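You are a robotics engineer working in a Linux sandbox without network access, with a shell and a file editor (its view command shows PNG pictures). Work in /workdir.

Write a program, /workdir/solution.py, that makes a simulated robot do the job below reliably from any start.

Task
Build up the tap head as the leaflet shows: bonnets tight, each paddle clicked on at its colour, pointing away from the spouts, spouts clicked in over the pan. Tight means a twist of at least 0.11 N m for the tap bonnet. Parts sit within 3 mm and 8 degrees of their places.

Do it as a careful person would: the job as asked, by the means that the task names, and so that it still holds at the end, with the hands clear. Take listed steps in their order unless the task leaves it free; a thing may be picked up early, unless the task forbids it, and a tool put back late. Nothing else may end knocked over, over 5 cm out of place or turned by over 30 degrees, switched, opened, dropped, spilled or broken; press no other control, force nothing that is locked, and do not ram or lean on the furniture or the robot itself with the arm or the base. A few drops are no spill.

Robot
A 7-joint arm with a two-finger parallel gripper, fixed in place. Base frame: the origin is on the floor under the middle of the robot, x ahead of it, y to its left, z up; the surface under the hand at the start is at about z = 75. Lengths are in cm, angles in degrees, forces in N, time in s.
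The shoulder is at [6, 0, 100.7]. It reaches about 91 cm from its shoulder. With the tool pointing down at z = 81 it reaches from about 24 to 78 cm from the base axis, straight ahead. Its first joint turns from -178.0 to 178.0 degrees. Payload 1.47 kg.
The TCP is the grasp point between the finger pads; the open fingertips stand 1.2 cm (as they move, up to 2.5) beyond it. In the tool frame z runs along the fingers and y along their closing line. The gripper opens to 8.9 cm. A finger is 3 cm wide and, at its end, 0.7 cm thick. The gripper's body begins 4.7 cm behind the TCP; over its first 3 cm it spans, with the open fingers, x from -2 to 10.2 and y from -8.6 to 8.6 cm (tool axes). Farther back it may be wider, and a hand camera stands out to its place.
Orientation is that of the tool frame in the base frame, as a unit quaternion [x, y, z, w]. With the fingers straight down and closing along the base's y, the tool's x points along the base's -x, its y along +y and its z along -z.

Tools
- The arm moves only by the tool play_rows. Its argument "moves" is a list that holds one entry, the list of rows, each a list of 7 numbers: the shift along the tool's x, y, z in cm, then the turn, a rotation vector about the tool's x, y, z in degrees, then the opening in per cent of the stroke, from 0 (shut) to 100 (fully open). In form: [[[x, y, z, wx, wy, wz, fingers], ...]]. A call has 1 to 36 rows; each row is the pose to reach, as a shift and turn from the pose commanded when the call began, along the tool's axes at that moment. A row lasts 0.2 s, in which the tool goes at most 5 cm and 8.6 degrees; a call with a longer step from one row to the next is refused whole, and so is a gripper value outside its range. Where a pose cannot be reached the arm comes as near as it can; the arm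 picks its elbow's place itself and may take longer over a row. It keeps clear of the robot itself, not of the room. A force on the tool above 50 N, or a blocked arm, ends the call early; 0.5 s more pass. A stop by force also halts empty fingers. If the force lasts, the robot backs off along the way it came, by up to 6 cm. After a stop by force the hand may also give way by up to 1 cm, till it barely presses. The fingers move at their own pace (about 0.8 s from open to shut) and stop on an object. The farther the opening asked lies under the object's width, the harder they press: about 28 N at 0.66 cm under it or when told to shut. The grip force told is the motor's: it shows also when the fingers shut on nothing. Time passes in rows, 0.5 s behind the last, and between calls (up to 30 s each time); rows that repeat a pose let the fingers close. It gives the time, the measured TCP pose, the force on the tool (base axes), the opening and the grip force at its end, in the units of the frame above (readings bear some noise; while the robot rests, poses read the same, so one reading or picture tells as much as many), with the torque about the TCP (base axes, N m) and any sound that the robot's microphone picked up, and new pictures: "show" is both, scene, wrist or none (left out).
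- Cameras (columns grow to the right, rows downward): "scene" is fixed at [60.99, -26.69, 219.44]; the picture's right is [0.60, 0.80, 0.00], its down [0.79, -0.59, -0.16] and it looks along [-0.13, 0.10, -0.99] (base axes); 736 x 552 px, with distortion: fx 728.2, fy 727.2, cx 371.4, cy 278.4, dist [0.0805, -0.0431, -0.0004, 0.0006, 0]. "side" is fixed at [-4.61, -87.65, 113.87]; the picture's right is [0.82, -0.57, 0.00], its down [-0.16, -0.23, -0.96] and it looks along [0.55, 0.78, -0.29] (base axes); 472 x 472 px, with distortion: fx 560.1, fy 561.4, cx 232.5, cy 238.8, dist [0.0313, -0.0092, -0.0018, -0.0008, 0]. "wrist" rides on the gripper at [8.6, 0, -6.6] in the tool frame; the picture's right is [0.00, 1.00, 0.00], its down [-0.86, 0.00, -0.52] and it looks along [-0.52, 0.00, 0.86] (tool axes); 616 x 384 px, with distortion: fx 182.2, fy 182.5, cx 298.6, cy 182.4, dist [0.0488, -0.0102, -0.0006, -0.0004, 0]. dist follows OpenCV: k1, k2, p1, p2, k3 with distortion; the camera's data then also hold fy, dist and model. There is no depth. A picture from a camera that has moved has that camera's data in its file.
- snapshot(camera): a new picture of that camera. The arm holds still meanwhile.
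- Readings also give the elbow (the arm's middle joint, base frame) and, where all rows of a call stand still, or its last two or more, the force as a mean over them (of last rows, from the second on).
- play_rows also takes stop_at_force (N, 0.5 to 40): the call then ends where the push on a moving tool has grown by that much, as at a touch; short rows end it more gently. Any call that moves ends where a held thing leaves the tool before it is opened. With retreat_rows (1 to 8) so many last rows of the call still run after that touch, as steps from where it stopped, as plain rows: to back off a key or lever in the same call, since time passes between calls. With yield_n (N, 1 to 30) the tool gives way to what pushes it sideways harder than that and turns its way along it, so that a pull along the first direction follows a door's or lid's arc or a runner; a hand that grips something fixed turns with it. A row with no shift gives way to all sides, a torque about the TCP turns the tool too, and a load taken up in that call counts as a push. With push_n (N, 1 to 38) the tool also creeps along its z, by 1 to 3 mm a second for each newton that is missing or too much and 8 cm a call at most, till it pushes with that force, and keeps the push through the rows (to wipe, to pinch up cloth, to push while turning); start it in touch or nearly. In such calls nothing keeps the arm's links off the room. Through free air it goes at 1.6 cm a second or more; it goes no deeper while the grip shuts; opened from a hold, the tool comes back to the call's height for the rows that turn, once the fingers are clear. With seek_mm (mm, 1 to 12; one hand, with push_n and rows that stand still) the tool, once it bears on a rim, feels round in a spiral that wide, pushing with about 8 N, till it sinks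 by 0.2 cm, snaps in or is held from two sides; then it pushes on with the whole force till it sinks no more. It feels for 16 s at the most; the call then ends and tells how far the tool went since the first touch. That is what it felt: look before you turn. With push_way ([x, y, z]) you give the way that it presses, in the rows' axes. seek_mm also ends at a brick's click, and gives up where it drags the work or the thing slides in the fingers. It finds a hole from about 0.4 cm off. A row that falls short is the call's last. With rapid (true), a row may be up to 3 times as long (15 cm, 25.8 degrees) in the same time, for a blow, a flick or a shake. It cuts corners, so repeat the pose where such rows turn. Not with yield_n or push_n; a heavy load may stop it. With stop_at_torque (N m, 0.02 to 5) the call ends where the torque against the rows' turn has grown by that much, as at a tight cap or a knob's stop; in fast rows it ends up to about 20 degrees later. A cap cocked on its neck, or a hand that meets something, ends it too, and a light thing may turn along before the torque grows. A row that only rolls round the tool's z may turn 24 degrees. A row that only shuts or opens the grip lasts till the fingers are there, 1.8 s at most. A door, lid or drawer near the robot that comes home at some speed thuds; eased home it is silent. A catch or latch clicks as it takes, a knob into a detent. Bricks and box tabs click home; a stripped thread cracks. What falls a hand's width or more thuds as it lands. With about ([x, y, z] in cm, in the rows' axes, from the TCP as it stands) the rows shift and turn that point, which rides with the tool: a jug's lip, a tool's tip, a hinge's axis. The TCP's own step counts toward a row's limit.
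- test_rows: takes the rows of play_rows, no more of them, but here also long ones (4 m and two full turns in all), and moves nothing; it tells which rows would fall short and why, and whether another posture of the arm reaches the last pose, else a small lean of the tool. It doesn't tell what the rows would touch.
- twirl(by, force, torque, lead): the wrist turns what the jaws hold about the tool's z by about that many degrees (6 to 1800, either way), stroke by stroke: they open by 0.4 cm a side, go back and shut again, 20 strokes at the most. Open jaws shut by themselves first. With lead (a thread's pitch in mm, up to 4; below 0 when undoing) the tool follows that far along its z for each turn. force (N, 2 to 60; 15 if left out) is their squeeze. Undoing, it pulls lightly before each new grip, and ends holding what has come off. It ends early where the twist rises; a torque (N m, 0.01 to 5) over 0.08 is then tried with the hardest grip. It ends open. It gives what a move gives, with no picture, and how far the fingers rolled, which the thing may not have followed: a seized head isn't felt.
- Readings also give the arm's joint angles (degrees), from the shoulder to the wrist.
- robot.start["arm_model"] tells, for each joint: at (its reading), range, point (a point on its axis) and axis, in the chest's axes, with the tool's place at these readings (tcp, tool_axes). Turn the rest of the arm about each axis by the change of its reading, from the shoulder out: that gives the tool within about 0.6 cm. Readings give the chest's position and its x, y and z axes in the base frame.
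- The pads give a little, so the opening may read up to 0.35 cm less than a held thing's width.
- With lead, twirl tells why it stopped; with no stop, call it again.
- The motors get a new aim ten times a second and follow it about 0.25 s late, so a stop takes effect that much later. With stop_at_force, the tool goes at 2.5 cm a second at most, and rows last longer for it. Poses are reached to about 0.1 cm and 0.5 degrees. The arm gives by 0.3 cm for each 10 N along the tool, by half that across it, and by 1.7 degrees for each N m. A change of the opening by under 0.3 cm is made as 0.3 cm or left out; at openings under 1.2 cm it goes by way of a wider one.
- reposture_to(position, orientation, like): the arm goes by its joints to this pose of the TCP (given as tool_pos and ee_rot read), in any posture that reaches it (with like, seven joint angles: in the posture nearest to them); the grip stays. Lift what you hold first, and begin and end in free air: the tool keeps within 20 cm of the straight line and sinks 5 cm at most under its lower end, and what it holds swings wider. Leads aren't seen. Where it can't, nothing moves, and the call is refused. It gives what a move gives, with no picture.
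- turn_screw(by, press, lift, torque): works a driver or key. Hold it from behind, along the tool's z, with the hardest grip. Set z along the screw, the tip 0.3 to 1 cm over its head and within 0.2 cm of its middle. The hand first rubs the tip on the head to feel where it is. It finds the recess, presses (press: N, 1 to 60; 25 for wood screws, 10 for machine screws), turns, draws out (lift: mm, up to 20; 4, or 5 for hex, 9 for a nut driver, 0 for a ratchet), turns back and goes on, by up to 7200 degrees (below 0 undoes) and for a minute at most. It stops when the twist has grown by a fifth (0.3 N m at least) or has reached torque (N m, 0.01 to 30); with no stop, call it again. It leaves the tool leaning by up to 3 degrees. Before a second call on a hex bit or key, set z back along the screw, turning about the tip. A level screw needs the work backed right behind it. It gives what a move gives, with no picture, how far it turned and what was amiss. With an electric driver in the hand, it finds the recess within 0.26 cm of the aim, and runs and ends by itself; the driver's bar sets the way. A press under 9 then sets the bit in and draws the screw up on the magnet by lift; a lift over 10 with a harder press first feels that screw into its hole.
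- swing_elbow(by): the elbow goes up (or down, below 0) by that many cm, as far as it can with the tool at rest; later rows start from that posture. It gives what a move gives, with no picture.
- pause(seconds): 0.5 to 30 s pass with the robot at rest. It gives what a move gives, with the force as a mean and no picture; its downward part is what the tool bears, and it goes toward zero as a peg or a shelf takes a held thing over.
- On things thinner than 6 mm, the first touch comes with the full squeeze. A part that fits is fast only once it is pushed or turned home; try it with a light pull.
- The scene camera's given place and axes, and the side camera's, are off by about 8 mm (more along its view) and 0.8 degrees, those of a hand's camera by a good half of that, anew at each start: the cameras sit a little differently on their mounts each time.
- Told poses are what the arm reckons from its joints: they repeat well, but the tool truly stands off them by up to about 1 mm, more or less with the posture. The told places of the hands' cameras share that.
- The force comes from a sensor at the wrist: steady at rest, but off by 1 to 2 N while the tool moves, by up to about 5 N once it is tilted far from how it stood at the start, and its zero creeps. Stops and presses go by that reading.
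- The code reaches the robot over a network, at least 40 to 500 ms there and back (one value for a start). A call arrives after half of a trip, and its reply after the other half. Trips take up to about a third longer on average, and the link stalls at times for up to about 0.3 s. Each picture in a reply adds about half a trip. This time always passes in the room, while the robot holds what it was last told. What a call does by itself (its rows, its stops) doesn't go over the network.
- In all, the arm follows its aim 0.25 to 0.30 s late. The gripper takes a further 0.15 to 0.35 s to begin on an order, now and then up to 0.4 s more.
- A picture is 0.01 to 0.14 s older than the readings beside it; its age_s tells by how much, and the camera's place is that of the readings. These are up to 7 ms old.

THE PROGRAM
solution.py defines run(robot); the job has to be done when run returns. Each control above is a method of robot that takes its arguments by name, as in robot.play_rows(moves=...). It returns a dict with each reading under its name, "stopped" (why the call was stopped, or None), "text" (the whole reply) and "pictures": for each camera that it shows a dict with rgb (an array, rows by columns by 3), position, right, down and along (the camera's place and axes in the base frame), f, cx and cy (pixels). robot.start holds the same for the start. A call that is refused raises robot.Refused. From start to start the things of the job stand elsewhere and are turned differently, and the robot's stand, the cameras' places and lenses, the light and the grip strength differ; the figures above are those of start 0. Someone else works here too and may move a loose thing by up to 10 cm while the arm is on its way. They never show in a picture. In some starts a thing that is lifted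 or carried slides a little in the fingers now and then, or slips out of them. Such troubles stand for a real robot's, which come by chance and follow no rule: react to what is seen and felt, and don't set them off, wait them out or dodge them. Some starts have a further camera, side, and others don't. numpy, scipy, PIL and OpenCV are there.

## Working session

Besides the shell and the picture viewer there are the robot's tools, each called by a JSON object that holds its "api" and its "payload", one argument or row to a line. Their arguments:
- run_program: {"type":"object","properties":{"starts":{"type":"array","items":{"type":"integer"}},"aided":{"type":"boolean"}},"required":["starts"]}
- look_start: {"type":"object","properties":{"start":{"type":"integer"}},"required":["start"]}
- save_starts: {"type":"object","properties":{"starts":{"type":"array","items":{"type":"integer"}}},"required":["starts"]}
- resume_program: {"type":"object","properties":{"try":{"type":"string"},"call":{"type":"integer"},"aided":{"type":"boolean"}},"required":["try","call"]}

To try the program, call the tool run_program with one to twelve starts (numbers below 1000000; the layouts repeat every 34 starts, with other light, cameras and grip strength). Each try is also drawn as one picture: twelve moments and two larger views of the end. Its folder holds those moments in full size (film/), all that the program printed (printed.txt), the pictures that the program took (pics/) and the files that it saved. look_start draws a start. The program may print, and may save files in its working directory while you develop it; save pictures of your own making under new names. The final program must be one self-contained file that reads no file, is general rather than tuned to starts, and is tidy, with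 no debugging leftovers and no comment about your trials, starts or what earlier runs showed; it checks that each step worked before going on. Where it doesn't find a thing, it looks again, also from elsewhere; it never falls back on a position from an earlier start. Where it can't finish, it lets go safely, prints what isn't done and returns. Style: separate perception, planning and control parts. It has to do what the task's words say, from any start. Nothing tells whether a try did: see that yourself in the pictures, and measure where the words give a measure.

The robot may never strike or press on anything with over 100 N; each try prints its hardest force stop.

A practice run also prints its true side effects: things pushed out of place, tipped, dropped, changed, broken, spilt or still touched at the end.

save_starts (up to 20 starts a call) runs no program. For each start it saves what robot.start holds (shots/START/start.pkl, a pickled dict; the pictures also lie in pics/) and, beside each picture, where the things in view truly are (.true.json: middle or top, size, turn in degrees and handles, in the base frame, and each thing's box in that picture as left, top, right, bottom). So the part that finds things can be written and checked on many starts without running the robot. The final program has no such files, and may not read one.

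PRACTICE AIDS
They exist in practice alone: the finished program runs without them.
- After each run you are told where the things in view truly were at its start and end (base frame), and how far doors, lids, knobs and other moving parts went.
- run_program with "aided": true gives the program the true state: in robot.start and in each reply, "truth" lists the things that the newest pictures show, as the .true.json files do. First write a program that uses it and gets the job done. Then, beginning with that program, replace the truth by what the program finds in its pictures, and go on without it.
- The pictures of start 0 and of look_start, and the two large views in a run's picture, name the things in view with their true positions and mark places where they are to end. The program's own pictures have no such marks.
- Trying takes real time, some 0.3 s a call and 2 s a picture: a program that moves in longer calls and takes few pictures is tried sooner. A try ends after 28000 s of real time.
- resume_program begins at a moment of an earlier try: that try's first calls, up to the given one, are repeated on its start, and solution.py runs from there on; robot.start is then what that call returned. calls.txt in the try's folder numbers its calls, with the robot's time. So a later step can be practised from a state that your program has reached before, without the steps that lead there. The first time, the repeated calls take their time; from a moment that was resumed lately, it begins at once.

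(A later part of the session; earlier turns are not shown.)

View /workdir/v/a.png

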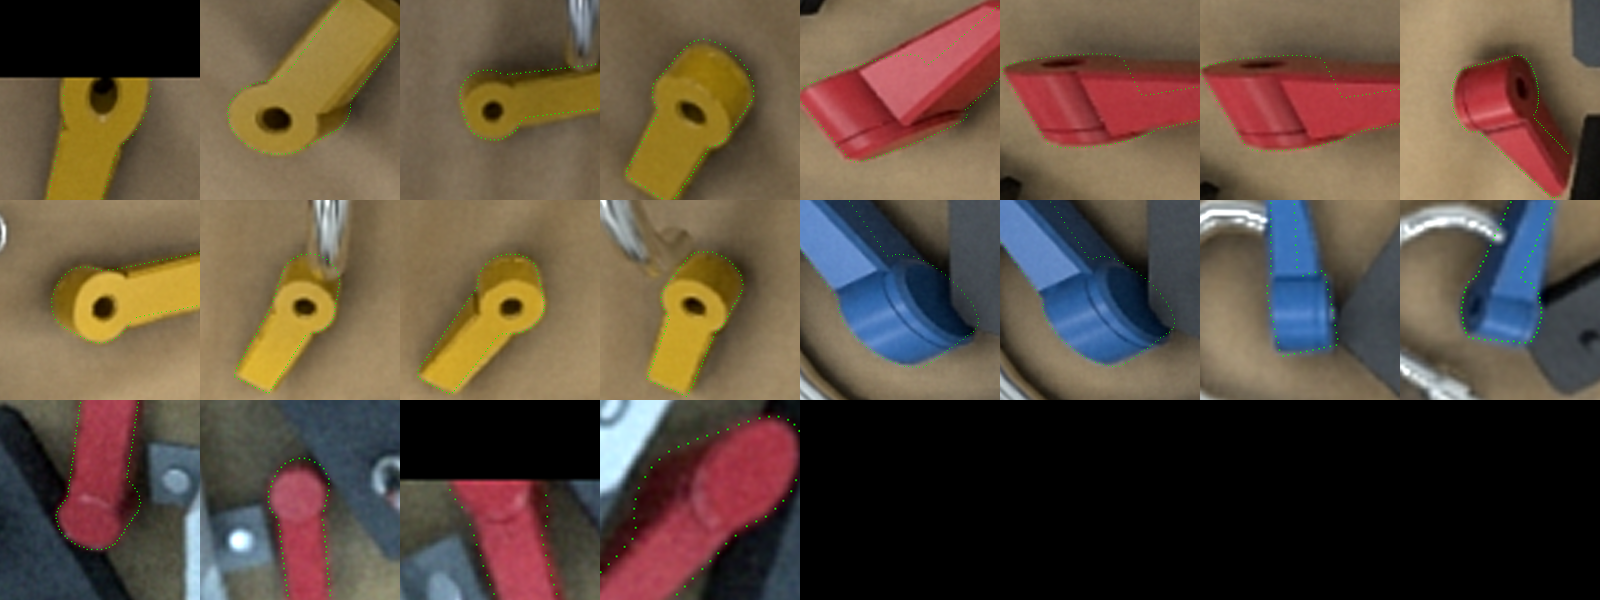

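```bash
cd /workdir && ls && wc -l src/*
```

```text
dev
pics
runs
shots
solution.py
src
start0
v
  144 src/00_head.py
  110 src/05_kinds.py
  152 src/10_view.py
  134 src/20_taphead.py
   89 src/25_fit.py
   67 src/27_spring.py
  344 src/30_bench.py
  103 src/50_kin.py
  295 src/55_plan.py
  135 src/70_arm.py
  383 src/80_job.py
 1956 total
```

```bash
cd /workdir && cat src/80_job.py
```

```text
# =============================================================================
# Control: looking round
# =============================================================================

class Scout:
    """Moves the hand camera about to find the tap head and all that lies round it."""

    def __init__(self, arm):
        self.arm, self.kin, self.rig = arm, arm.kinematics, arm.rig
        self.head = None
        self.close_views = []

    def viewpoint(self, camera_place, pitch):
        """A reachable tool pose that has the hand camera at a place, or as near it as can be."""
        outward = unit((camera_place - self.kin.shoulder) * [1, 1, 0])
        for shift in (0, -3, 3, -6, 6, -10, 10, -15, 15, -20, -26):
            for lean in (pitch, pitch - 12, pitch + 12, pitch - 24):
                R = tool_axes(heading(outward) + 180, lean)
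                pose = Pose(camera_place + shift * outward - R @ self.rig.mount.p, R)
                if self.kin.reaches(pose):
                    return pose
        raise Trouble("no pose to look from")

    def locate_head(self):
        self.head = find_head(self.arm.look(), self.kin.shoulder)
        facing = heading((self.head.pose if self.head else self.arm.pose).p - self.kin.shoulder)
        self.arm.reposture(self.kin.from_polar([42.0, facing, BENCH_Z + 34, 0.0, 0.0, 180.0]))
        for azimuth in (facing, 0, 40, -40, 80, -80, 20, -20, 60, -60):
            if self.head and self.calibrate():
                return self.head
            place = self.kin.shoulder + about_z(azimuth)[:, 0] * 50
            self.arm.fly(self.viewpoint(np.r_[place[:2], BENCH_Z + 36], 25), BENCH_Z + 26)
            self.head = find_head(self.arm.look(), self.kin.shoulder)
        raise Trouble("the tap head was not found")

    def calibrate(self):
        """Looks at the head from all round, which fixes its place and the camera's mount."""
        views = []
        for yaw, pitch, distance in ((180, 20, 24), (60, 0, 21), (100, 25, 19), (140, -15, 22), (180, 0, 19),
                                     (220, -15, 22), (260, 25, 19), (300, 0, 21)):
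            R = tool_axes(self.head.pose.yaw + yaw, pitch)
            camera = self.head.pose.at([-4.0, -1.4, DECK_Z]) - distance * (R @ self.rig.mount.R[:, 2])
            pose = Pose(camera - R @ self.rig.mount.p, R)
            if not self.kin.reaches(pose):
                continue
            self.arm.fly(pose, BENCH_Z + (14 if views else 26))
            views.append(self.arm.look())
            if len(views) == 1:
                self.head = find_head(views[0], self.kin.shoulder)
                if not self.head:
                    return False
        if len(views) < 5 or calibrate(views, self.head, self.rig) > 0.6:
            return False
        learn_colours(views, self.head, self.rig)
        self.close_views = views
        return True

    def survey(self):
        """Pictures of the whole station; the first time, those of the calibration come with them."""
        views, self.close_views = self.close_views, []
        side = 1 if self.head.pose.local(self.arm.aim.p)[1] > 0 else -1
        for x, pitch, ys in ((3, 25, (42, 21, 0, -21, -42)), (-16, 10, (-42, -21, 0, 21, 42))):
            for y in ys:
                self.arm.fly(self.viewpoint(self.head.pose.at([x, side * y, 27]), pitch), BENCH_Z + 17)
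                views.append(self.arm.look())
        return views


# =============================================================================
# Control: taking and setting down
# =============================================================================

class Missing(Trouble):
    """A part is not where it was thought to be."""


class Handler:
    """Takes parts from the bench and brings them to where they go."""
    LEAST_SUPPORT = {PAN: 0.2, GRILLE: 0.2, PLUNGER: 0.2, SPRING: 0.16, BONNET: 0.2, PADDLE: 0.2, SPOUT: 0.1}

    def __init__(self, arm, stock):
        self.arm, self.kin, self.stock = arm, arm.kinematics, stock
        self.part = self.grasp = None

    def planner(self, without=None):
        return Planner(self.kin, self.stock, without)

    def travel(self, goal, opening=None):
        load = [skin(replace(self.part, pose=self.grasp.tool.inverse()).solids, 1.5)] if self.part else []
        openings = {self.arm.opening, opening or self.arm.opening}
        path = self.planner().route(self.arm.aim, goal, self.arm.wrist, openings, load)
        self.arm.grip = opening or self.arm.grip
        self.arm.follow(path)

    def confirm(self, thing, views, shift):
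        before = thing.pose
        support = self.stock.refit(thing, views, shift)
        print("  seen", thing.name, round(support, 2), (thing.pose.p - before.p).round(2)[:2], thing.pose.p.round(2))
        if support < self.LEAST_SUPPORT[thing.kind]:
            raise Missing(f"the {thing.name} is not where it was")

    def inspect(self, thing):
        """A close look at a part from above."""
        axes = tool_axes(heading(thing.pose.p - self.kin.shoulder) + 180, 10)
        if thing.kind in (PAN, GRILLE):
            axes = min((tool_axes(thing.pose.yaw + yaw, 15) for yaw in (0, 180)), key=lambda R: np.linalg.norm(R - axes))
        elif grasp := next(self.planner(thing).grasps(thing), None):
            axes = grasp.on(thing.pose).R
        corners = np.vstack(thing.solids)
        points = box(*zip(corners.min(0)[:2], corners.max(0)[:2]), (thing.top,)) if thing.kind.round else corners
        self.travel(self.planner().lookout(points, thing.top + 12 - points[:, 2].mean(), axes, self.arm.rig.mount), FULL_OPENING)
        view = self.arm.look()
        self.confirm(thing, [view], 0.8)
        return view

    def search_springs(self, area, half_x, half_y):
        """The springs on a patch round a pose, by a close look."""
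        axes = tool_axes(heading(area.p - self.kin.shoulder) + 180, 20)
        self.travel(self.planner().lookout(area.at(face(half_x, half_y, 1.5)), 13, axes, self.arm.rig.mount), FULL_OPENING)
        return self.stock.check_springs(self.arm.look(), area, half_x, half_y)

    def take(self, thing, grasp, first_view):
        self.travel(hover_over(thing, grasp.on(thing.pose)), grasp.opening)
        self.confirm(thing, [first_view, self.arm.look()], 0.3)
        pose = grasp.on(thing.pose)
        self.arm.move(hover_over(thing, pose).raised(-2.8))
        if self.arm.feel(pose, 0.3, 4.0) and self.arm.pose.p[2] > pose.p[2] + 0.25:
            raise Trouble(f"the fingers met something beside the {thing.name}")
        self.arm.set_grip(grasp.width - grasp.squeeze)
        self.stock.loose.remove(thing)
        self.part, self.grasp = thing, grasp
        print("  took", thing.name, self.arm.opening, self.arm.reading["grip_force"], self.kin.polar(pose).round(), self.arm.reading["joint angles"][2])
        if not self.holding() or self.arm.opening > grasp.width + 0.3:
            raise Trouble(f"the {thing.name} was not gripped well")
        self.arm.look()
        self.arm.move(pose.shifted(2.5 * (thing.pose.R[:, 2] if thing.upright else UP)), 1.0)
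        self.arm.move(self.arm.aim.raised(3.0))
        self.arm.look()

    def holding(self):
        return self.part is not None and self.arm.opening > self.arm.grip + 0.15

    def carry(self, pose, height):
        """Brings the held part to some height over a pose. Gives the tool's pose for when it is there."""
        seat = pose @ self.grasp.tool
        self.travel(seat.raised(height))
        self.arm.look()
        if not self.holding():
            raise Trouble(f"the {self.part.name} slipped from the fingers")
        return seat

    def let_go(self, gap=0.8):
        """Opens the jaws a little and rises till the hand is clear."""
        self.arm.set_grip(self.arm.opening + gap)
        self.part = self.grasp = None
        self.rise()

    def rise(self):
        planner = self.planner()
        poses = [self.arm.aim.raised(height) for height in range(3, 17)]
        self.arm.move(next((pose for pose in poses if planner.clear([pose], [0.0, 4.0, FULL_OPENING])), poses[-1]), 2.0)

    def set_down(self, pose):
        """Puts the held part on the bench. Gives it as it should then lie."""
        seat = self.carry(pose, 3.0)
        self.arm.move(seat.raised(1.0))
        self.arm.feel(seat.raised(-0.5), 0.1, 2.5)
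        thing = replace(self.part, pose=pose)
        if thing.kind.round and pose.R[2, 2] > 0.75:
            thing.pose = Pose.flat(*thing.middle[:2], BENCH_Z)
        self.stock.loose.append(thing)
        self.let_go()
        return thing

    def move_aside(self, thing, view):
        plan = self.planner(thing).to_free_spot(thing)
        if not plan:
            raise Trouble(f"the {thing.name} cannot be got at")
        self.take(thing, plan[0], view)
        return self.set_down(plan[1])

    def bring(self, thing, place, height):
        """Holds a part at some height over its place; one that lies awkwardly is first set down elsewhere."""
        for _ in range(4):
            view = self.inspect(thing)
            plan = self.planner(thing).to_place(thing, place)
            if plan:
                self.take(thing, plan[0], view)
                return self.carry(plan[1], height)
            thing = self.move_aside(thing, view)
        raise Trouble(f"no grasp fits the {thing.name}")


# =============================================================================
# Control: the job
# =============================================================================

class Job:
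    def __init__(self, robot):
        self.arm = Arm(robot)
        self.scout = Scout(self.arm)
        self.head = self.stock = self.hands = None

    def begin(self):
        self.head = self.scout.locate_head()
        self.stock = Stock(self.head, [Thing(TAP_HEAD, self.head.pose)])
        self.hands = Handler(self.arm, self.stock)
        self.stock.update(self.scout.survey())

    def choose(self, kind, colour=""):
        """The likeliest loose part of a kind; those beyond the tape belong to others."""
        things = [thing for thing in self.stock.loose
                  if thing.kind is kind and thing.colour == colour and self.stock.beyond_tape(thing.pose) < 3]
        if not things and kind is SPRING:
            things = self.comb_for_springs()
        if not things:
            raise Trouble(f"no {colour} {kind.name} is in sight")
        return max(things, key=lambda thing: thing.support)

    def comb_for_springs(self):
        """Close looks all over the station, till one shows a spring."""
        for row, x in enumerate((-12, -21, -3, 6)):
            for y in range(-40, 41, 10):
                try:
                    springs = self.hands.search_springs(self.head.spot(x, y * (-1) ** row, 0), 4.5, 5.0)
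                except Trouble:
                    continue
                if springs:
                    return springs
        return []

    def short_of(self, seat):
        return self.arm.pose.p[2] - seat.p[2]

    def insert(self, seat, within=0.3):
        """Lowers the held part to its seat, and feels round for the way in where it meets a rim."""
        for _ in range(3):
            touched = self.arm.feel(self.arm.aim.at_height(seat.p[2] - within))
            print("  down", touched, round(self.short_of(seat), 2))
            if self.short_of(seat) < within:
                return
            self.arm.press(5, seek_mm=4)
            print("  seek", (self.arm.pose.p - seat.p).round(2), str(self.arm.reading["stopped"])[:60])
            if self.short_of(seat) < within:
                return
        raise Trouble(f"the {self.hands.part.name} does not go in")

    def leave(self, place, gap=0.8):
        self.stock.fixed.append(replace(self.hands.part, pose=place))
        self.hands.let_go(gap)
        self.arm.look()

    def clear_pocket(self):
        """Sets the springs that lie where the pan goes out on the bench."""
        for y in VALVE_YS:
            area = self.head.spot(POCKET_X, y, POCKET_Z)
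            for _ in range(4):
                springs = [spring for spring in self.hands.search_springs(area, 3.6, 4.8)
                           if (np.abs(self.head.pose.local(spring.middle)[:2] - [POCKET_X, 0]) < [4.3, 13.4]).all()]
                if not springs:
                    break
                self.hands.move_aside(springs[0], self.hands.inspect(springs[0]))

    def fit_pan(self):
        place = self.head.spot(POCKET_X, 0, POCKET_Z)
        self.insert(self.hands.bring(self.choose(PAN), place, 4.5))
        self.leave(place, 0.35)

    def fit_grille(self):
        place = self.head.spot(POCKET_X, 0, 1.0)
        self.insert(self.hands.bring(self.choose(GRILLE), place, 3.5))
        self.leave(place)

    def fit_plunger(self, y):
        place = self.head.spot(0, y, 4.6)
        self.insert(self.hands.bring(self.choose(PLUNGER), place, 4.0))
        self.leave(place)

    def fit_spring(self, y):
        seat = self.hands.bring(self.choose(SPRING), self.head.spot(0, y, NECK_Z - 0.45), 4.0)
        self.insert(seat, 0.2)
        self.leave(self.head.spot(0, y, 5.8))

    def fit_bonnet(self, y):
        place = self.head.spot(0, y, 6.6)
        self.insert(self.hands.bring(self.choose(BONNET), place, 3.8))
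        self.leave(place)

    def tighten_bonnet(self, y):
        place = self.head.spot(0, y, 6.6)
        outward = heading(place.p - self.arm.kinematics.shoulder)
        grip = Pose.flat(*place.p) @ pinch(outward + 270, 0, 0, 0.4, 3.14)
        self.hands.travel(grip.raised(4.0), 4.4)
        self.arm.look()
        self.arm.feel(grip, 0.4, 4.0)
        self.arm.set_grip(2.4)
        self.arm.press(5)
        rolled = self.arm.roll(200, 12, push_n=5, stop_at_torque=0.12)
        print("  rolled", round(rolled), self.arm.reading["stopped"], (self.arm.pose.p - grip.p).round(2), self.arm.reading["ft_force"])
        self.arm.call("twirl", by=1200, force=20, torque=0.2, lead=2)
        print("  twirled", self.arm.reading["fingers rolled"], self.arm.reading["stopped"], (self.arm.pose.p - grip.p).round(2))
        self.arm.grip = self.arm.opening
        self.stock.fixed[-1].pose = self.head.spot(0, y, 6.0)
        self.hands.rise()
        self.arm.look()

    def fit_paddle(self, y, colour):
        place = self.head.spot(0, y, 7.8)
        self.insert(self.hands.bring(self.choose(PADDLE, colour), place, 2.6))
        self.leave(place)

    def click_paddle(self, y):
        top = self.head.spot(0, y, 7.8) @ pinch(180, 0, 0, 1.9, 0.0)
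        self.hands.travel(top.raised(2.0))
        self.arm.set_grip(0.0)
        self.arm.look()
        self.arm.feel(top.raised(-0.4))
        print("  top", round(self.short_of(top), 2))
        self.arm.sounds.clear()
        self.arm.press(32, rows=12, yield_n=2)
        print("  pressed", self.arm.sounds, (self.arm.pose.p - top.p).round(2), self.arm.reading["ft_force"], self.arm.reading["stopped"])
        self.arm.ease_off()
        print("  eased", (self.arm.pose.p - top.p).round(2), self.arm.reading["ft_force"], self.arm.reading["stopped"])
        self.hands.rise()
        self.arm.look()

    def fit_spout(self, y):
        place = self.head.spot(SOCKET_X, y, 2.7)
        seat = self.hands.bring(self.choose(SPOUT), place, 2.6)
        self.arm.sounds.clear()
        self.insert(seat, 0.4)
        self.arm.press(19, rows=10, yield_n=2)
        print("  pressed", self.arm.sounds, (self.arm.pose.p - seat.p).round(2), self.arm.reading["ft_force"], self.arm.reading["stopped"])
        self.arm.ease_off()
        print("  eased", (self.arm.pose.p - seat.p).round(2), self.arm.reading["ft_force"], self.arm.reading["stopped"])
        self.leave(place, 1.0)

    def steps(self):
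        """The leaflet's steps in their order, as (what, how)."""
        valves = list(zip(VALVE_YS, self.head.colours))
        steps = [("clearing the pocket", self.clear_pocket), ("the pan", self.fit_pan), ("the grille", self.fit_grille)]
        for name, fit in (("plunger", self.fit_plunger), ("spring", self.fit_spring)):
            steps += [(f"the {colour} valve's {name}", partial(fit, y)) for y, colour in valves]
        for y, colour in valves:
            steps += [(f"the {colour} valve's bonnet", partial(self.fit_bonnet, y)),
                      (f"tightening the {colour} valve's bonnet", partial(self.tighten_bonnet, y))]
        for y, colour in valves:
            steps += [(f"the {colour} paddle", partial(self.fit_paddle, y, colour)),
                      (f"clicking the {colour} paddle on", partial(self.click_paddle, y))]
        return steps + [(f"the {colour} valve's spout", partial(self.fit_spout, y)) for y, colour in valves]

    def recover(self):
        hands = self.hands
        if hands.holding():
            hands.rise()
            hands.set_down(hands.planner().free_spot(hands.part.kind, hands.grasp, self.arm.aim.p))
        else:
            hands.let_go()
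        self.arm.grip = FULL_OPENING
        self.stock.update(self.scout.survey())

    def do_all(self):
        self.begin()
        troubles = 0
        for what, step in self.steps():
            print(what)
            fitted = len(self.stock.fixed)
            while len(self.stock.fixed) == fitted:
                try:
                    step()
                    break
                except Trouble as trouble:
                    print("TROUBLE", trouble)
                    troubles += 1
                    if troubles > 5:
                        return
                    self.recover()
        self.hands.travel(self.arm.aim.at_height(BENCH_Z + 25))
        print("done")


def run(robot):
    Job(robot).do_all()
```

```bash
cd /workdir && cat src/70_arm.py src/00_head.py src/05_kinds.py
```

```text
# =============================================================================
# Control: the arm
# =============================================================================

class Arm:
    """Turns poses in the base frame into calls of the robot, and keeps track of what it was told."""

    def __init__(self, robot):
        self.robot = robot
        self.reading = robot.start
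        self.kinematics = Kinematics(robot.start)
        self.aim = told_tool(robot.start)
        self.grip = FULL_OPENING
        self.mounts = [self.aim.inverse() @ told_camera(robot.start["pictures"]["wrist"])]
        self.rig = Rig(self.mounts[0])
        self.sounds = []

    @property
    def pose(self):
        return told_tool(self.reading)

    @property
    def opening(self):
        return self.reading["opening"]

    @property
    def wrist(self):
        return self.reading["joint angles"][6]

    @property
    def force(self):
        return np.array(self.reading.get("mean force", self.reading["ft_force"]), float)

    def call(self, control, **arguments):
        """Any control that gives readings. True if it ran to its end."""
        try:
            self.reading = getattr(self.robot, control)(**arguments)
        except self.robot.Refused as refusal:
            raise Trouble(f"{control} was refused: {refusal}") from None
        self.aim = self.pose
        self.sounds += [text for text in self.reading["text"].splitlines() if text.startswith("heard")]
        return not self.reading["stopped"]

    def look(self):
        """A picture. Its told place is steadier than the readings, so the aim is taken from it."""
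        view = View(self.robot.snapshot(camera="wrist")["pictures"]["wrist"], self.opening, self.rig)
        self.mounts.append(self.pose.inverse() @ view.told)
        self.rig.mount = Pose(np.median([mount.p for mount in self.mounts], 0),
                              Rotation.from_matrix([mount.R for mount in self.mounts]).mean().as_matrix())
        self.aim = view.tool
        return view

    def row(self, pose):
        relative = self.aim.inverse() @ pose
        return np.r_[relative.p, turn_vector(relative.R), np.clip(100 * self.grip / FULL_OPENING, 0, 100)]

    def play(self, poses, **options):
        """One call of play_rows. True if it ran to its end."""
        whole = self.call("play_rows", moves=[[self.row(pose).tolist() for pose in poses]], **options)
        if whole and not {"push_n", "yield_n"} & set(options):
            self.aim = poses[-1]
        return whole

    def follow(self, poses, speed=4.6):
        """Runs through a path in free air in few calls; a pose given twice is a corner to be met."""
        path = list(poses)
        while path:
            if len(path) > 6:
                self.raise_elbow()
            rows, last = [], np.zeros(6)
            while path and len(rows) < 35 and np.linalg.norm(last[3:]) < 150:
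                pose = path.pop(0)
                while path and path[0] is not pose and (not rows or rows[-1] is not pose):
                    step = self.row(path[0])[:6] - last
                    if np.linalg.norm(step[:3]) > speed or np.linalg.norm(step[3:]) > 8.0:
                        break
                    pose = path.pop(0)
                rows.append(pose)
                last = self.row(pose)[:6]
            if not self.play(rows + rows[-1:] * (not path)):
                raise Trouble("the arm was stopped: " + str(self.reading["stopped"]))
            off = self.aim.inverse() @ self.pose
            if np.linalg.norm(off.p) > 0.3 or np.linalg.norm(turn_vector(off.R)) > 0.8:
                self.aim = self.pose
                if np.linalg.norm(off.p) > 1.5 or np.linalg.norm(turn_vector(off.R)) > 5:
                    raise Trouble("the arm fell short of a pose")

    def move(self, goal, speed=4.6):
        self.follow(line(self.aim, goal, min(speed, 2.0) / 1.01), speed)

    def fly(self, goal, height):
        """Up to a height that clears everything, round to the goal and down to it."""
        start, above = (pose.at_height(max(height, pose.p[2])) for pose in (self.aim, goal))
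        self.follow(cornered(line(self.aim, start), self.kinematics.sweep([start, above], self.wrist), line(above, goal)))

    def feel(self, goal, step=0.15, force=3.0):
        """Creeps to a pose. True if it met something on the way."""
        poses = line(self.aim, goal, step)
        return not all(self.play(poses[k:k + 36], stop_at_force=force) for k in range(0, len(poses), 36))

        self.grip = max(opening, 0.0)
        self.play([self.aim] * 3)

    def press(self, force, rows=4, **options):
        """Pushes straight down with a force."""
        self.play([self.aim] * rows, push_n=force, push_way=(self.aim.R.T @ -UP).tolist(), **options)

    def ease_off(self):
        """Takes a push back while giving way sideways, so that the arm has no spring left in it."""
        self.press(1, rows=10, yield_n=1)

    def roll(self, angle, step, **options):
        """Turns the tool round its own axis. Gives how far it got."""
        before, count = self.wrist, int(np.ceil(abs(angle) / step))
        rows = [[0, 0, 0, 0, 0, angle * k / count, self.row(self.aim)[6]] for k in range(1, count + 1)]
        start = self.pose
        self.call("play_rows", moves=[rows], **options)
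        turned = heading((start.inverse() @ self.pose).R[:, 0])
        return turned + 360 * round((self.wrist - before - turned) / 360)

    def raise_elbow(self):
        """Brings the elbow back on top once it has wandered, so that no joint nears its end."""
        if abs(self.reading["joint angles"][2]) > 40:
            aim = self.aim
            self.call("swing_elbow", by=25)
            self.aim = aim

    def reposture(self, goal):
        """Goes by the joints to a pose high in the air, in the posture that the plans count on."""
        angles = self.kinematics.solve(goal)
        self.call("reposture_to", position=goal.p.tolist(), orientation=Rotation.from_matrix(goal.R).as_quat().tolist(),
                  like=angles.tolist())


"""Builds up the dispenser tap head: pan, grille, plungers, springs, bonnets, paddles, spouts.

Lengths are in cm, angles in degrees, forces in N. The file has four parts: geometry,
perception (hand camera), planning (grasps, free places, paths) and control (arm and job).
"""
import heapq
from dataclasses import dataclass, field, replace
from functools import cached_property, lru_cache, partial
from itertools import islice, product

import cv2
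import numpy as np
from scipy.optimize import least_squares
from scipy.spatial import ConvexHull
from scipy.spatial.transform import Rotation

# =============================================================================
# Geometry
# =============================================================================

UP = np.array([0.0, 0.0, 1.0])
TOOL_DOWN = np.diag([-1.0, 1.0, -1.0])
BENCH_Z = 75.0
FULL_OPENING = 8.87

# The tap head, in its own frame: origin on the bench under the middle valve,
# x away from the pan, y along the row of valves.
VALVE_YS = (8.5, 0.0, -8.5)
DECK_Z = 4.0
NECK_Z = 6.9
STEM_Z = 9.2                                     # top of a seated plunger
MARK_X, MARK_DY, MARK_SIDE = -2.4, -2.8, 1.4
SOCKET_X, SOCKET_RADIUS = -4.0, 0.55
POCKET_X, POCKET_Z = -10.2, 0.6
STATION_HALF_WIDTH = 44.0                        # tape lines part it from the next stations
COLOURS = ("red", "yellow", "blue")


class Trouble(Exception):
    """A step did not work out."""


def unit(v):
    return np.asarray(v, float) / np.linalg.norm(v)


def wrap(angle):
    return (angle + 180.0) % 360.0 - 180.0


def heading(v):
    return float(np.degrees(np.arctan2(v[1], v[0])))


def turn(vector):
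    """Rotation matrix of a rotation vector in degrees."""
    return cv2.Rodrigues(np.radians(np.asarray(vector, float)))[0]


def turn_vector(matrix):
    return Rotation.from_matrix(matrix).as_rotvec(degrees=True)


def about_z(angle):
    return turn([0.0, 0.0, angle])


def tool_axes(yaw, pitch=0.0):
    """Fingers down; the hand camera trails the heading `yaw` and rises with `pitch`."""
    return about_z(yaw) @ TOOL_DOWN @ turn([0.0, pitch, 0.0])


def fingertip_reach(opening):
    """How far the fingertips stand beyond the TCP: they swing on 5.5 cm links."""
    return float(np.sqrt(5.5 ** 2 - (opening / 2 - 0.89) ** 2)) - 3.0


@dataclass(frozen=True)
class Pose:
    p: np.ndarray
    R: np.ndarray

    @staticmethod
    def flat(x, y, z, yaw=0.0):
        return Pose(np.array([x, y, z], float), about_z(yaw))

    @property
    def yaw(self):
        return heading(self.R[:, 0])

    def at(self, points):
        return np.asarray(points, float) @ self.R.T + self.p

    def local(self, points):
        return (np.asarray(points, float) - self.p) @ self.R

    def inverse(self):
        return Pose(-self.R.T @ self.p, self.R.T)

    def __matmul__(self, other):
        return Pose(self.at(other.p), self.R @ other.R)

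    def shifted(self, offset):
        return Pose(self.p + np.asarray(offset, float), self.R)

    def raised(self, height):
        return self.shifted(height * UP)

    def at_height(self, z):
        return self.raised(z - self.p[2])


def box(x, y, z):
    return np.array([[a, b, c] for a in x for b in y for c in z], float)


def ring(radius, z, count=24):
    a = np.arange(count) * 2 * np.pi / count
    return np.stack([radius * np.cos(a), radius * np.sin(a), np.full(count, float(z))], 1)


def cylinder(radius, low, high):
    return np.vstack([ring(radius, low), ring(radius, high)])


def finger_solids(opening):
    """Convex pieces of the two fingers and their links, in the tool frame: end, shank, knuckle, link."""
    pad, tip = opening / 2, fingertip_reach(opening)
    elbow_y, elbow_z = 4.8 + 0.43 * opening, -3.0 - 0.24 * opening
    one = [box((-1.5, 1.5), (pad, pad + 0.7), (tip - 1.8, tip)),
           box((-1.5, 1.5), (pad, pad + 1.15), (tip - 5.4, tip - 1.8)),
           box((-1.8, 1.8), (pad + 0.3, pad + 1.6), (tip - 5.4, tip - 4.1)),
           np.vstack([box((-1.8, 1.8), (pad + 0.3, pad + 1.6), (tip - 5.2,)),
                      box((-1.8, 1.8), (elbow_y,), (elbow_z,)), box((-1.8, 1.8), (1.0, elbow_y), (-6.2,))])]
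    return one + [solid * [1, -1, 1] for solid in one]


HAND_BODY = [box((-2.5, 3.2), (-5.2, 5.2), (-14.5, -4.7)),       # palm
             box((-5.4, -2.5), (-1.9, 1.9), (-11.6, -7.2)),      # the box on its back
             box((7.2, 10.4), (-2.3, 2.3), (-9.7, -5.5)),        # camera
             box((3.2, 8.0), (-0.8, 0.8), (-12.5, -7.5)),        # its stalk
             cylinder(5.4, -17.0, -14.5), cylinder(4.8, -29.0, -17.0)]




def tube(path, radius):
    """Convex pieces of a round tube along a path of (x, z) points."""
    path = np.asarray(path, float)
    along = np.gradient(path, axis=0)
    hoops = [ring(radius, 0, 12) @ turn([0, np.degrees(np.arctan2(dx, dz)), 0]).T + [x, 0, z]
             for (x, z), (dx, dz) in zip(path, along)]
    return [np.vstack(pair) for pair in zip(hoops, hoops[1:])]


@dataclass(frozen=True, eq=False)
class Kind:
    """A sort of thing. Its frame stands under its axis and lies as the head's does once it is fitted."""
    name: str
    solids: list                                 # its bulk, in convex pieces
    looks: list                                  # groups of convex pieces whose outlines show as edges
    round: bool = False                          # the same from all sides
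    falls: tuple = ()                            # how it lies once it has fallen over: turns about x, then y

    @cached_property
    def rests(self):
        """Its pose on a level surface for each way that it can lie; the first is upright."""
        turns = [turn([0, dip, 0]) @ turn([roll, 0, 0]) for roll, dip in ((0, 0),) + self.falls]
        return [Pose(-(np.vstack(self.solids) @ R[2]).min() * UP, R) for R in turns]

    def laid(self, rest, spot):
        """Its pose when it lies in one of its rests, with its middle over a spot."""
        return spot @ self.rests[rest].shifted(Thing(self, self.rests[rest]).middle * [-1, -1, 0])


@dataclass(eq=False)
class Thing:
    kind: Kind
    pose: Pose
    colour: str = ""
    support: float = 0.0                         # how well pictures bear its pose out, 0 to 1

    @property
    def solids(self):
        return [self.pose.at(solid) for solid in self.kind.solids]

    @property
    def middle(self):
        corners = np.vstack(self.solids)
        return (corners.min(0) + corners.max(0)) / 2

    @property
    def bottom(self):
        return np.vstack(self.solids)[:, 2].min()

    @property
    def top(self):
        return np.vstack(self.solids)[:, 2].max()

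    @property
    def name(self):
        return f"{self.colour} {self.kind.name}".strip()

    @property
    def rest(self):
        """Which of its kind's rests it is nearest to."""
        return int(np.argmax([rest.R[2] @ self.pose.R[2] for rest in self.kind.rests]))

    @property
    def upright(self):
        return self.rest == 0

    def settled(self, floor):
        """The thing as it comes to lie when it is let go just over a level floor."""
        yaw = (self.pose @ self.kind.rests[self.rest].inverse()).yaw
        return replace(self, pose=self.kind.laid(self.rest, Pose.flat(*self.middle[:2], floor, yaw)))


def face(half_x, half_y, z):
    return box((-half_x, half_x), (-half_y, half_y), (z,))


def slab(half_x, half_y, low, high):
    return box((-half_x, half_x), (-half_y, half_y), (low, high))


SPOUT_PATH = [(0, 2.3), (0, 4.6)] + [(3 * np.cos(a) - 3, 4.9 + 3 * np.sin(a)) for a in np.linspace(0, np.pi, 9)]
SPOUT_SOLIDS = [cylinder(0.5, 0, 1.7), cylinder(0.8, 1.7, 2.3)] + tube(SPOUT_PATH + [(-6, 4.4)], 0.5)
PLUNGER_SOLIDS = [cylinder(0.8, 0, 1.0), cylinder(0.3, 1.0, 4.6)]
PADDLE_SOLIDS = [cylinder(1.08, 0, 1.85),
                 np.vstack([box((0.5,), (-0.8, 0.8), (0.08, 1.72)), box((4.72,), (-0.8, 0.8), (0.08, 0.82))])]

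PAN = Kind("pan", [slab(2.8, 12.0, 0, 2.0)], [[face(2.77, 11.97, 2.0)]])
GRILLE = Kind("grille", [slab(2.35, 11.55, 0, 1.7), slab(1.6, 0.3, 1.7, 3.2)], [[face(2.35, 11.52, 1.65)]])
PLUNGER = Kind("plunger", PLUNGER_SOLIDS, [PLUNGER_SOLIDS], round=True, falls=((98, 0),))
SPRING = Kind("spring", [cylinder(0.7, 0, 1.5)], [[cylinder(0.7, 0, 1.5)], [ring(0.52, 1.5)]],
              round=True, falls=((90, 0),))
BONNET = Kind("bonnet", [cylinder(1.57, 0, 1.8)],
              [[cylinder(1.57, 0, 1.8)], [ring(1.57, 1.8)], [ring(0.38, 1.8)]], round=True)
PADDLE = Kind("paddle", PADDLE_SOLIDS, [PADDLE_SOLIDS], falls=((90, 3.4), (-90, 3.4), (180, 16)))
SPOUT = Kind("spout", SPOUT_SOLIDS, [SPOUT_SOLIDS[1:]], falls=((92.5, -2.2), (-92.5, -2.2)))
RACK = Kind("spout rack", [slab(2.0, 9.0, 0, 1.8)], [[face(2.0, 9.0, 1.8)]])
PEG_PLATE = Kind("peg plate", [slab(2.0, 8.0, 0, 1.0)], [[face(2.0, 8.0, 1.0)]])
RACK_HOLES, RACK_FLOOR = (-6.0, 0.0, 6.0), 0.1
SPOUT_LEAN = 3.0                                 # a spout leans toward its outlet in the rack's loose hole
BLOCK = box((-5.95, 2.7), (-13.4, 13.4), (0, DECK_Z))
LUGS = box((-6.0, -3.4), (-15.5, 15.5), (0, 0.7))
POCKET = [box((-13.6, -5.95), (-13.4, 13.4), (0, POCKET_Z))] + [box(x, y, (0, 1.25)) for x, y in (
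    ((-13.6, -13.1), (-13.4, 13.4)), ((-7.2, -5.95), (-13.4, 13.4)),
    ((-13.6, -5.95), (-13.4, -12.1)), ((-13.6, -5.95), (12.1, 13.4)))]
VALVES = [cylinder(radius, DECK_Z, top) + [0, y, 0] for y in VALVE_YS for radius, top in ((1.5, 5.5), (1.18, NECK_Z))]
TAP_HEAD = Kind("tap head", [BLOCK, LUGS] + POCKET + VALVES, [])
```

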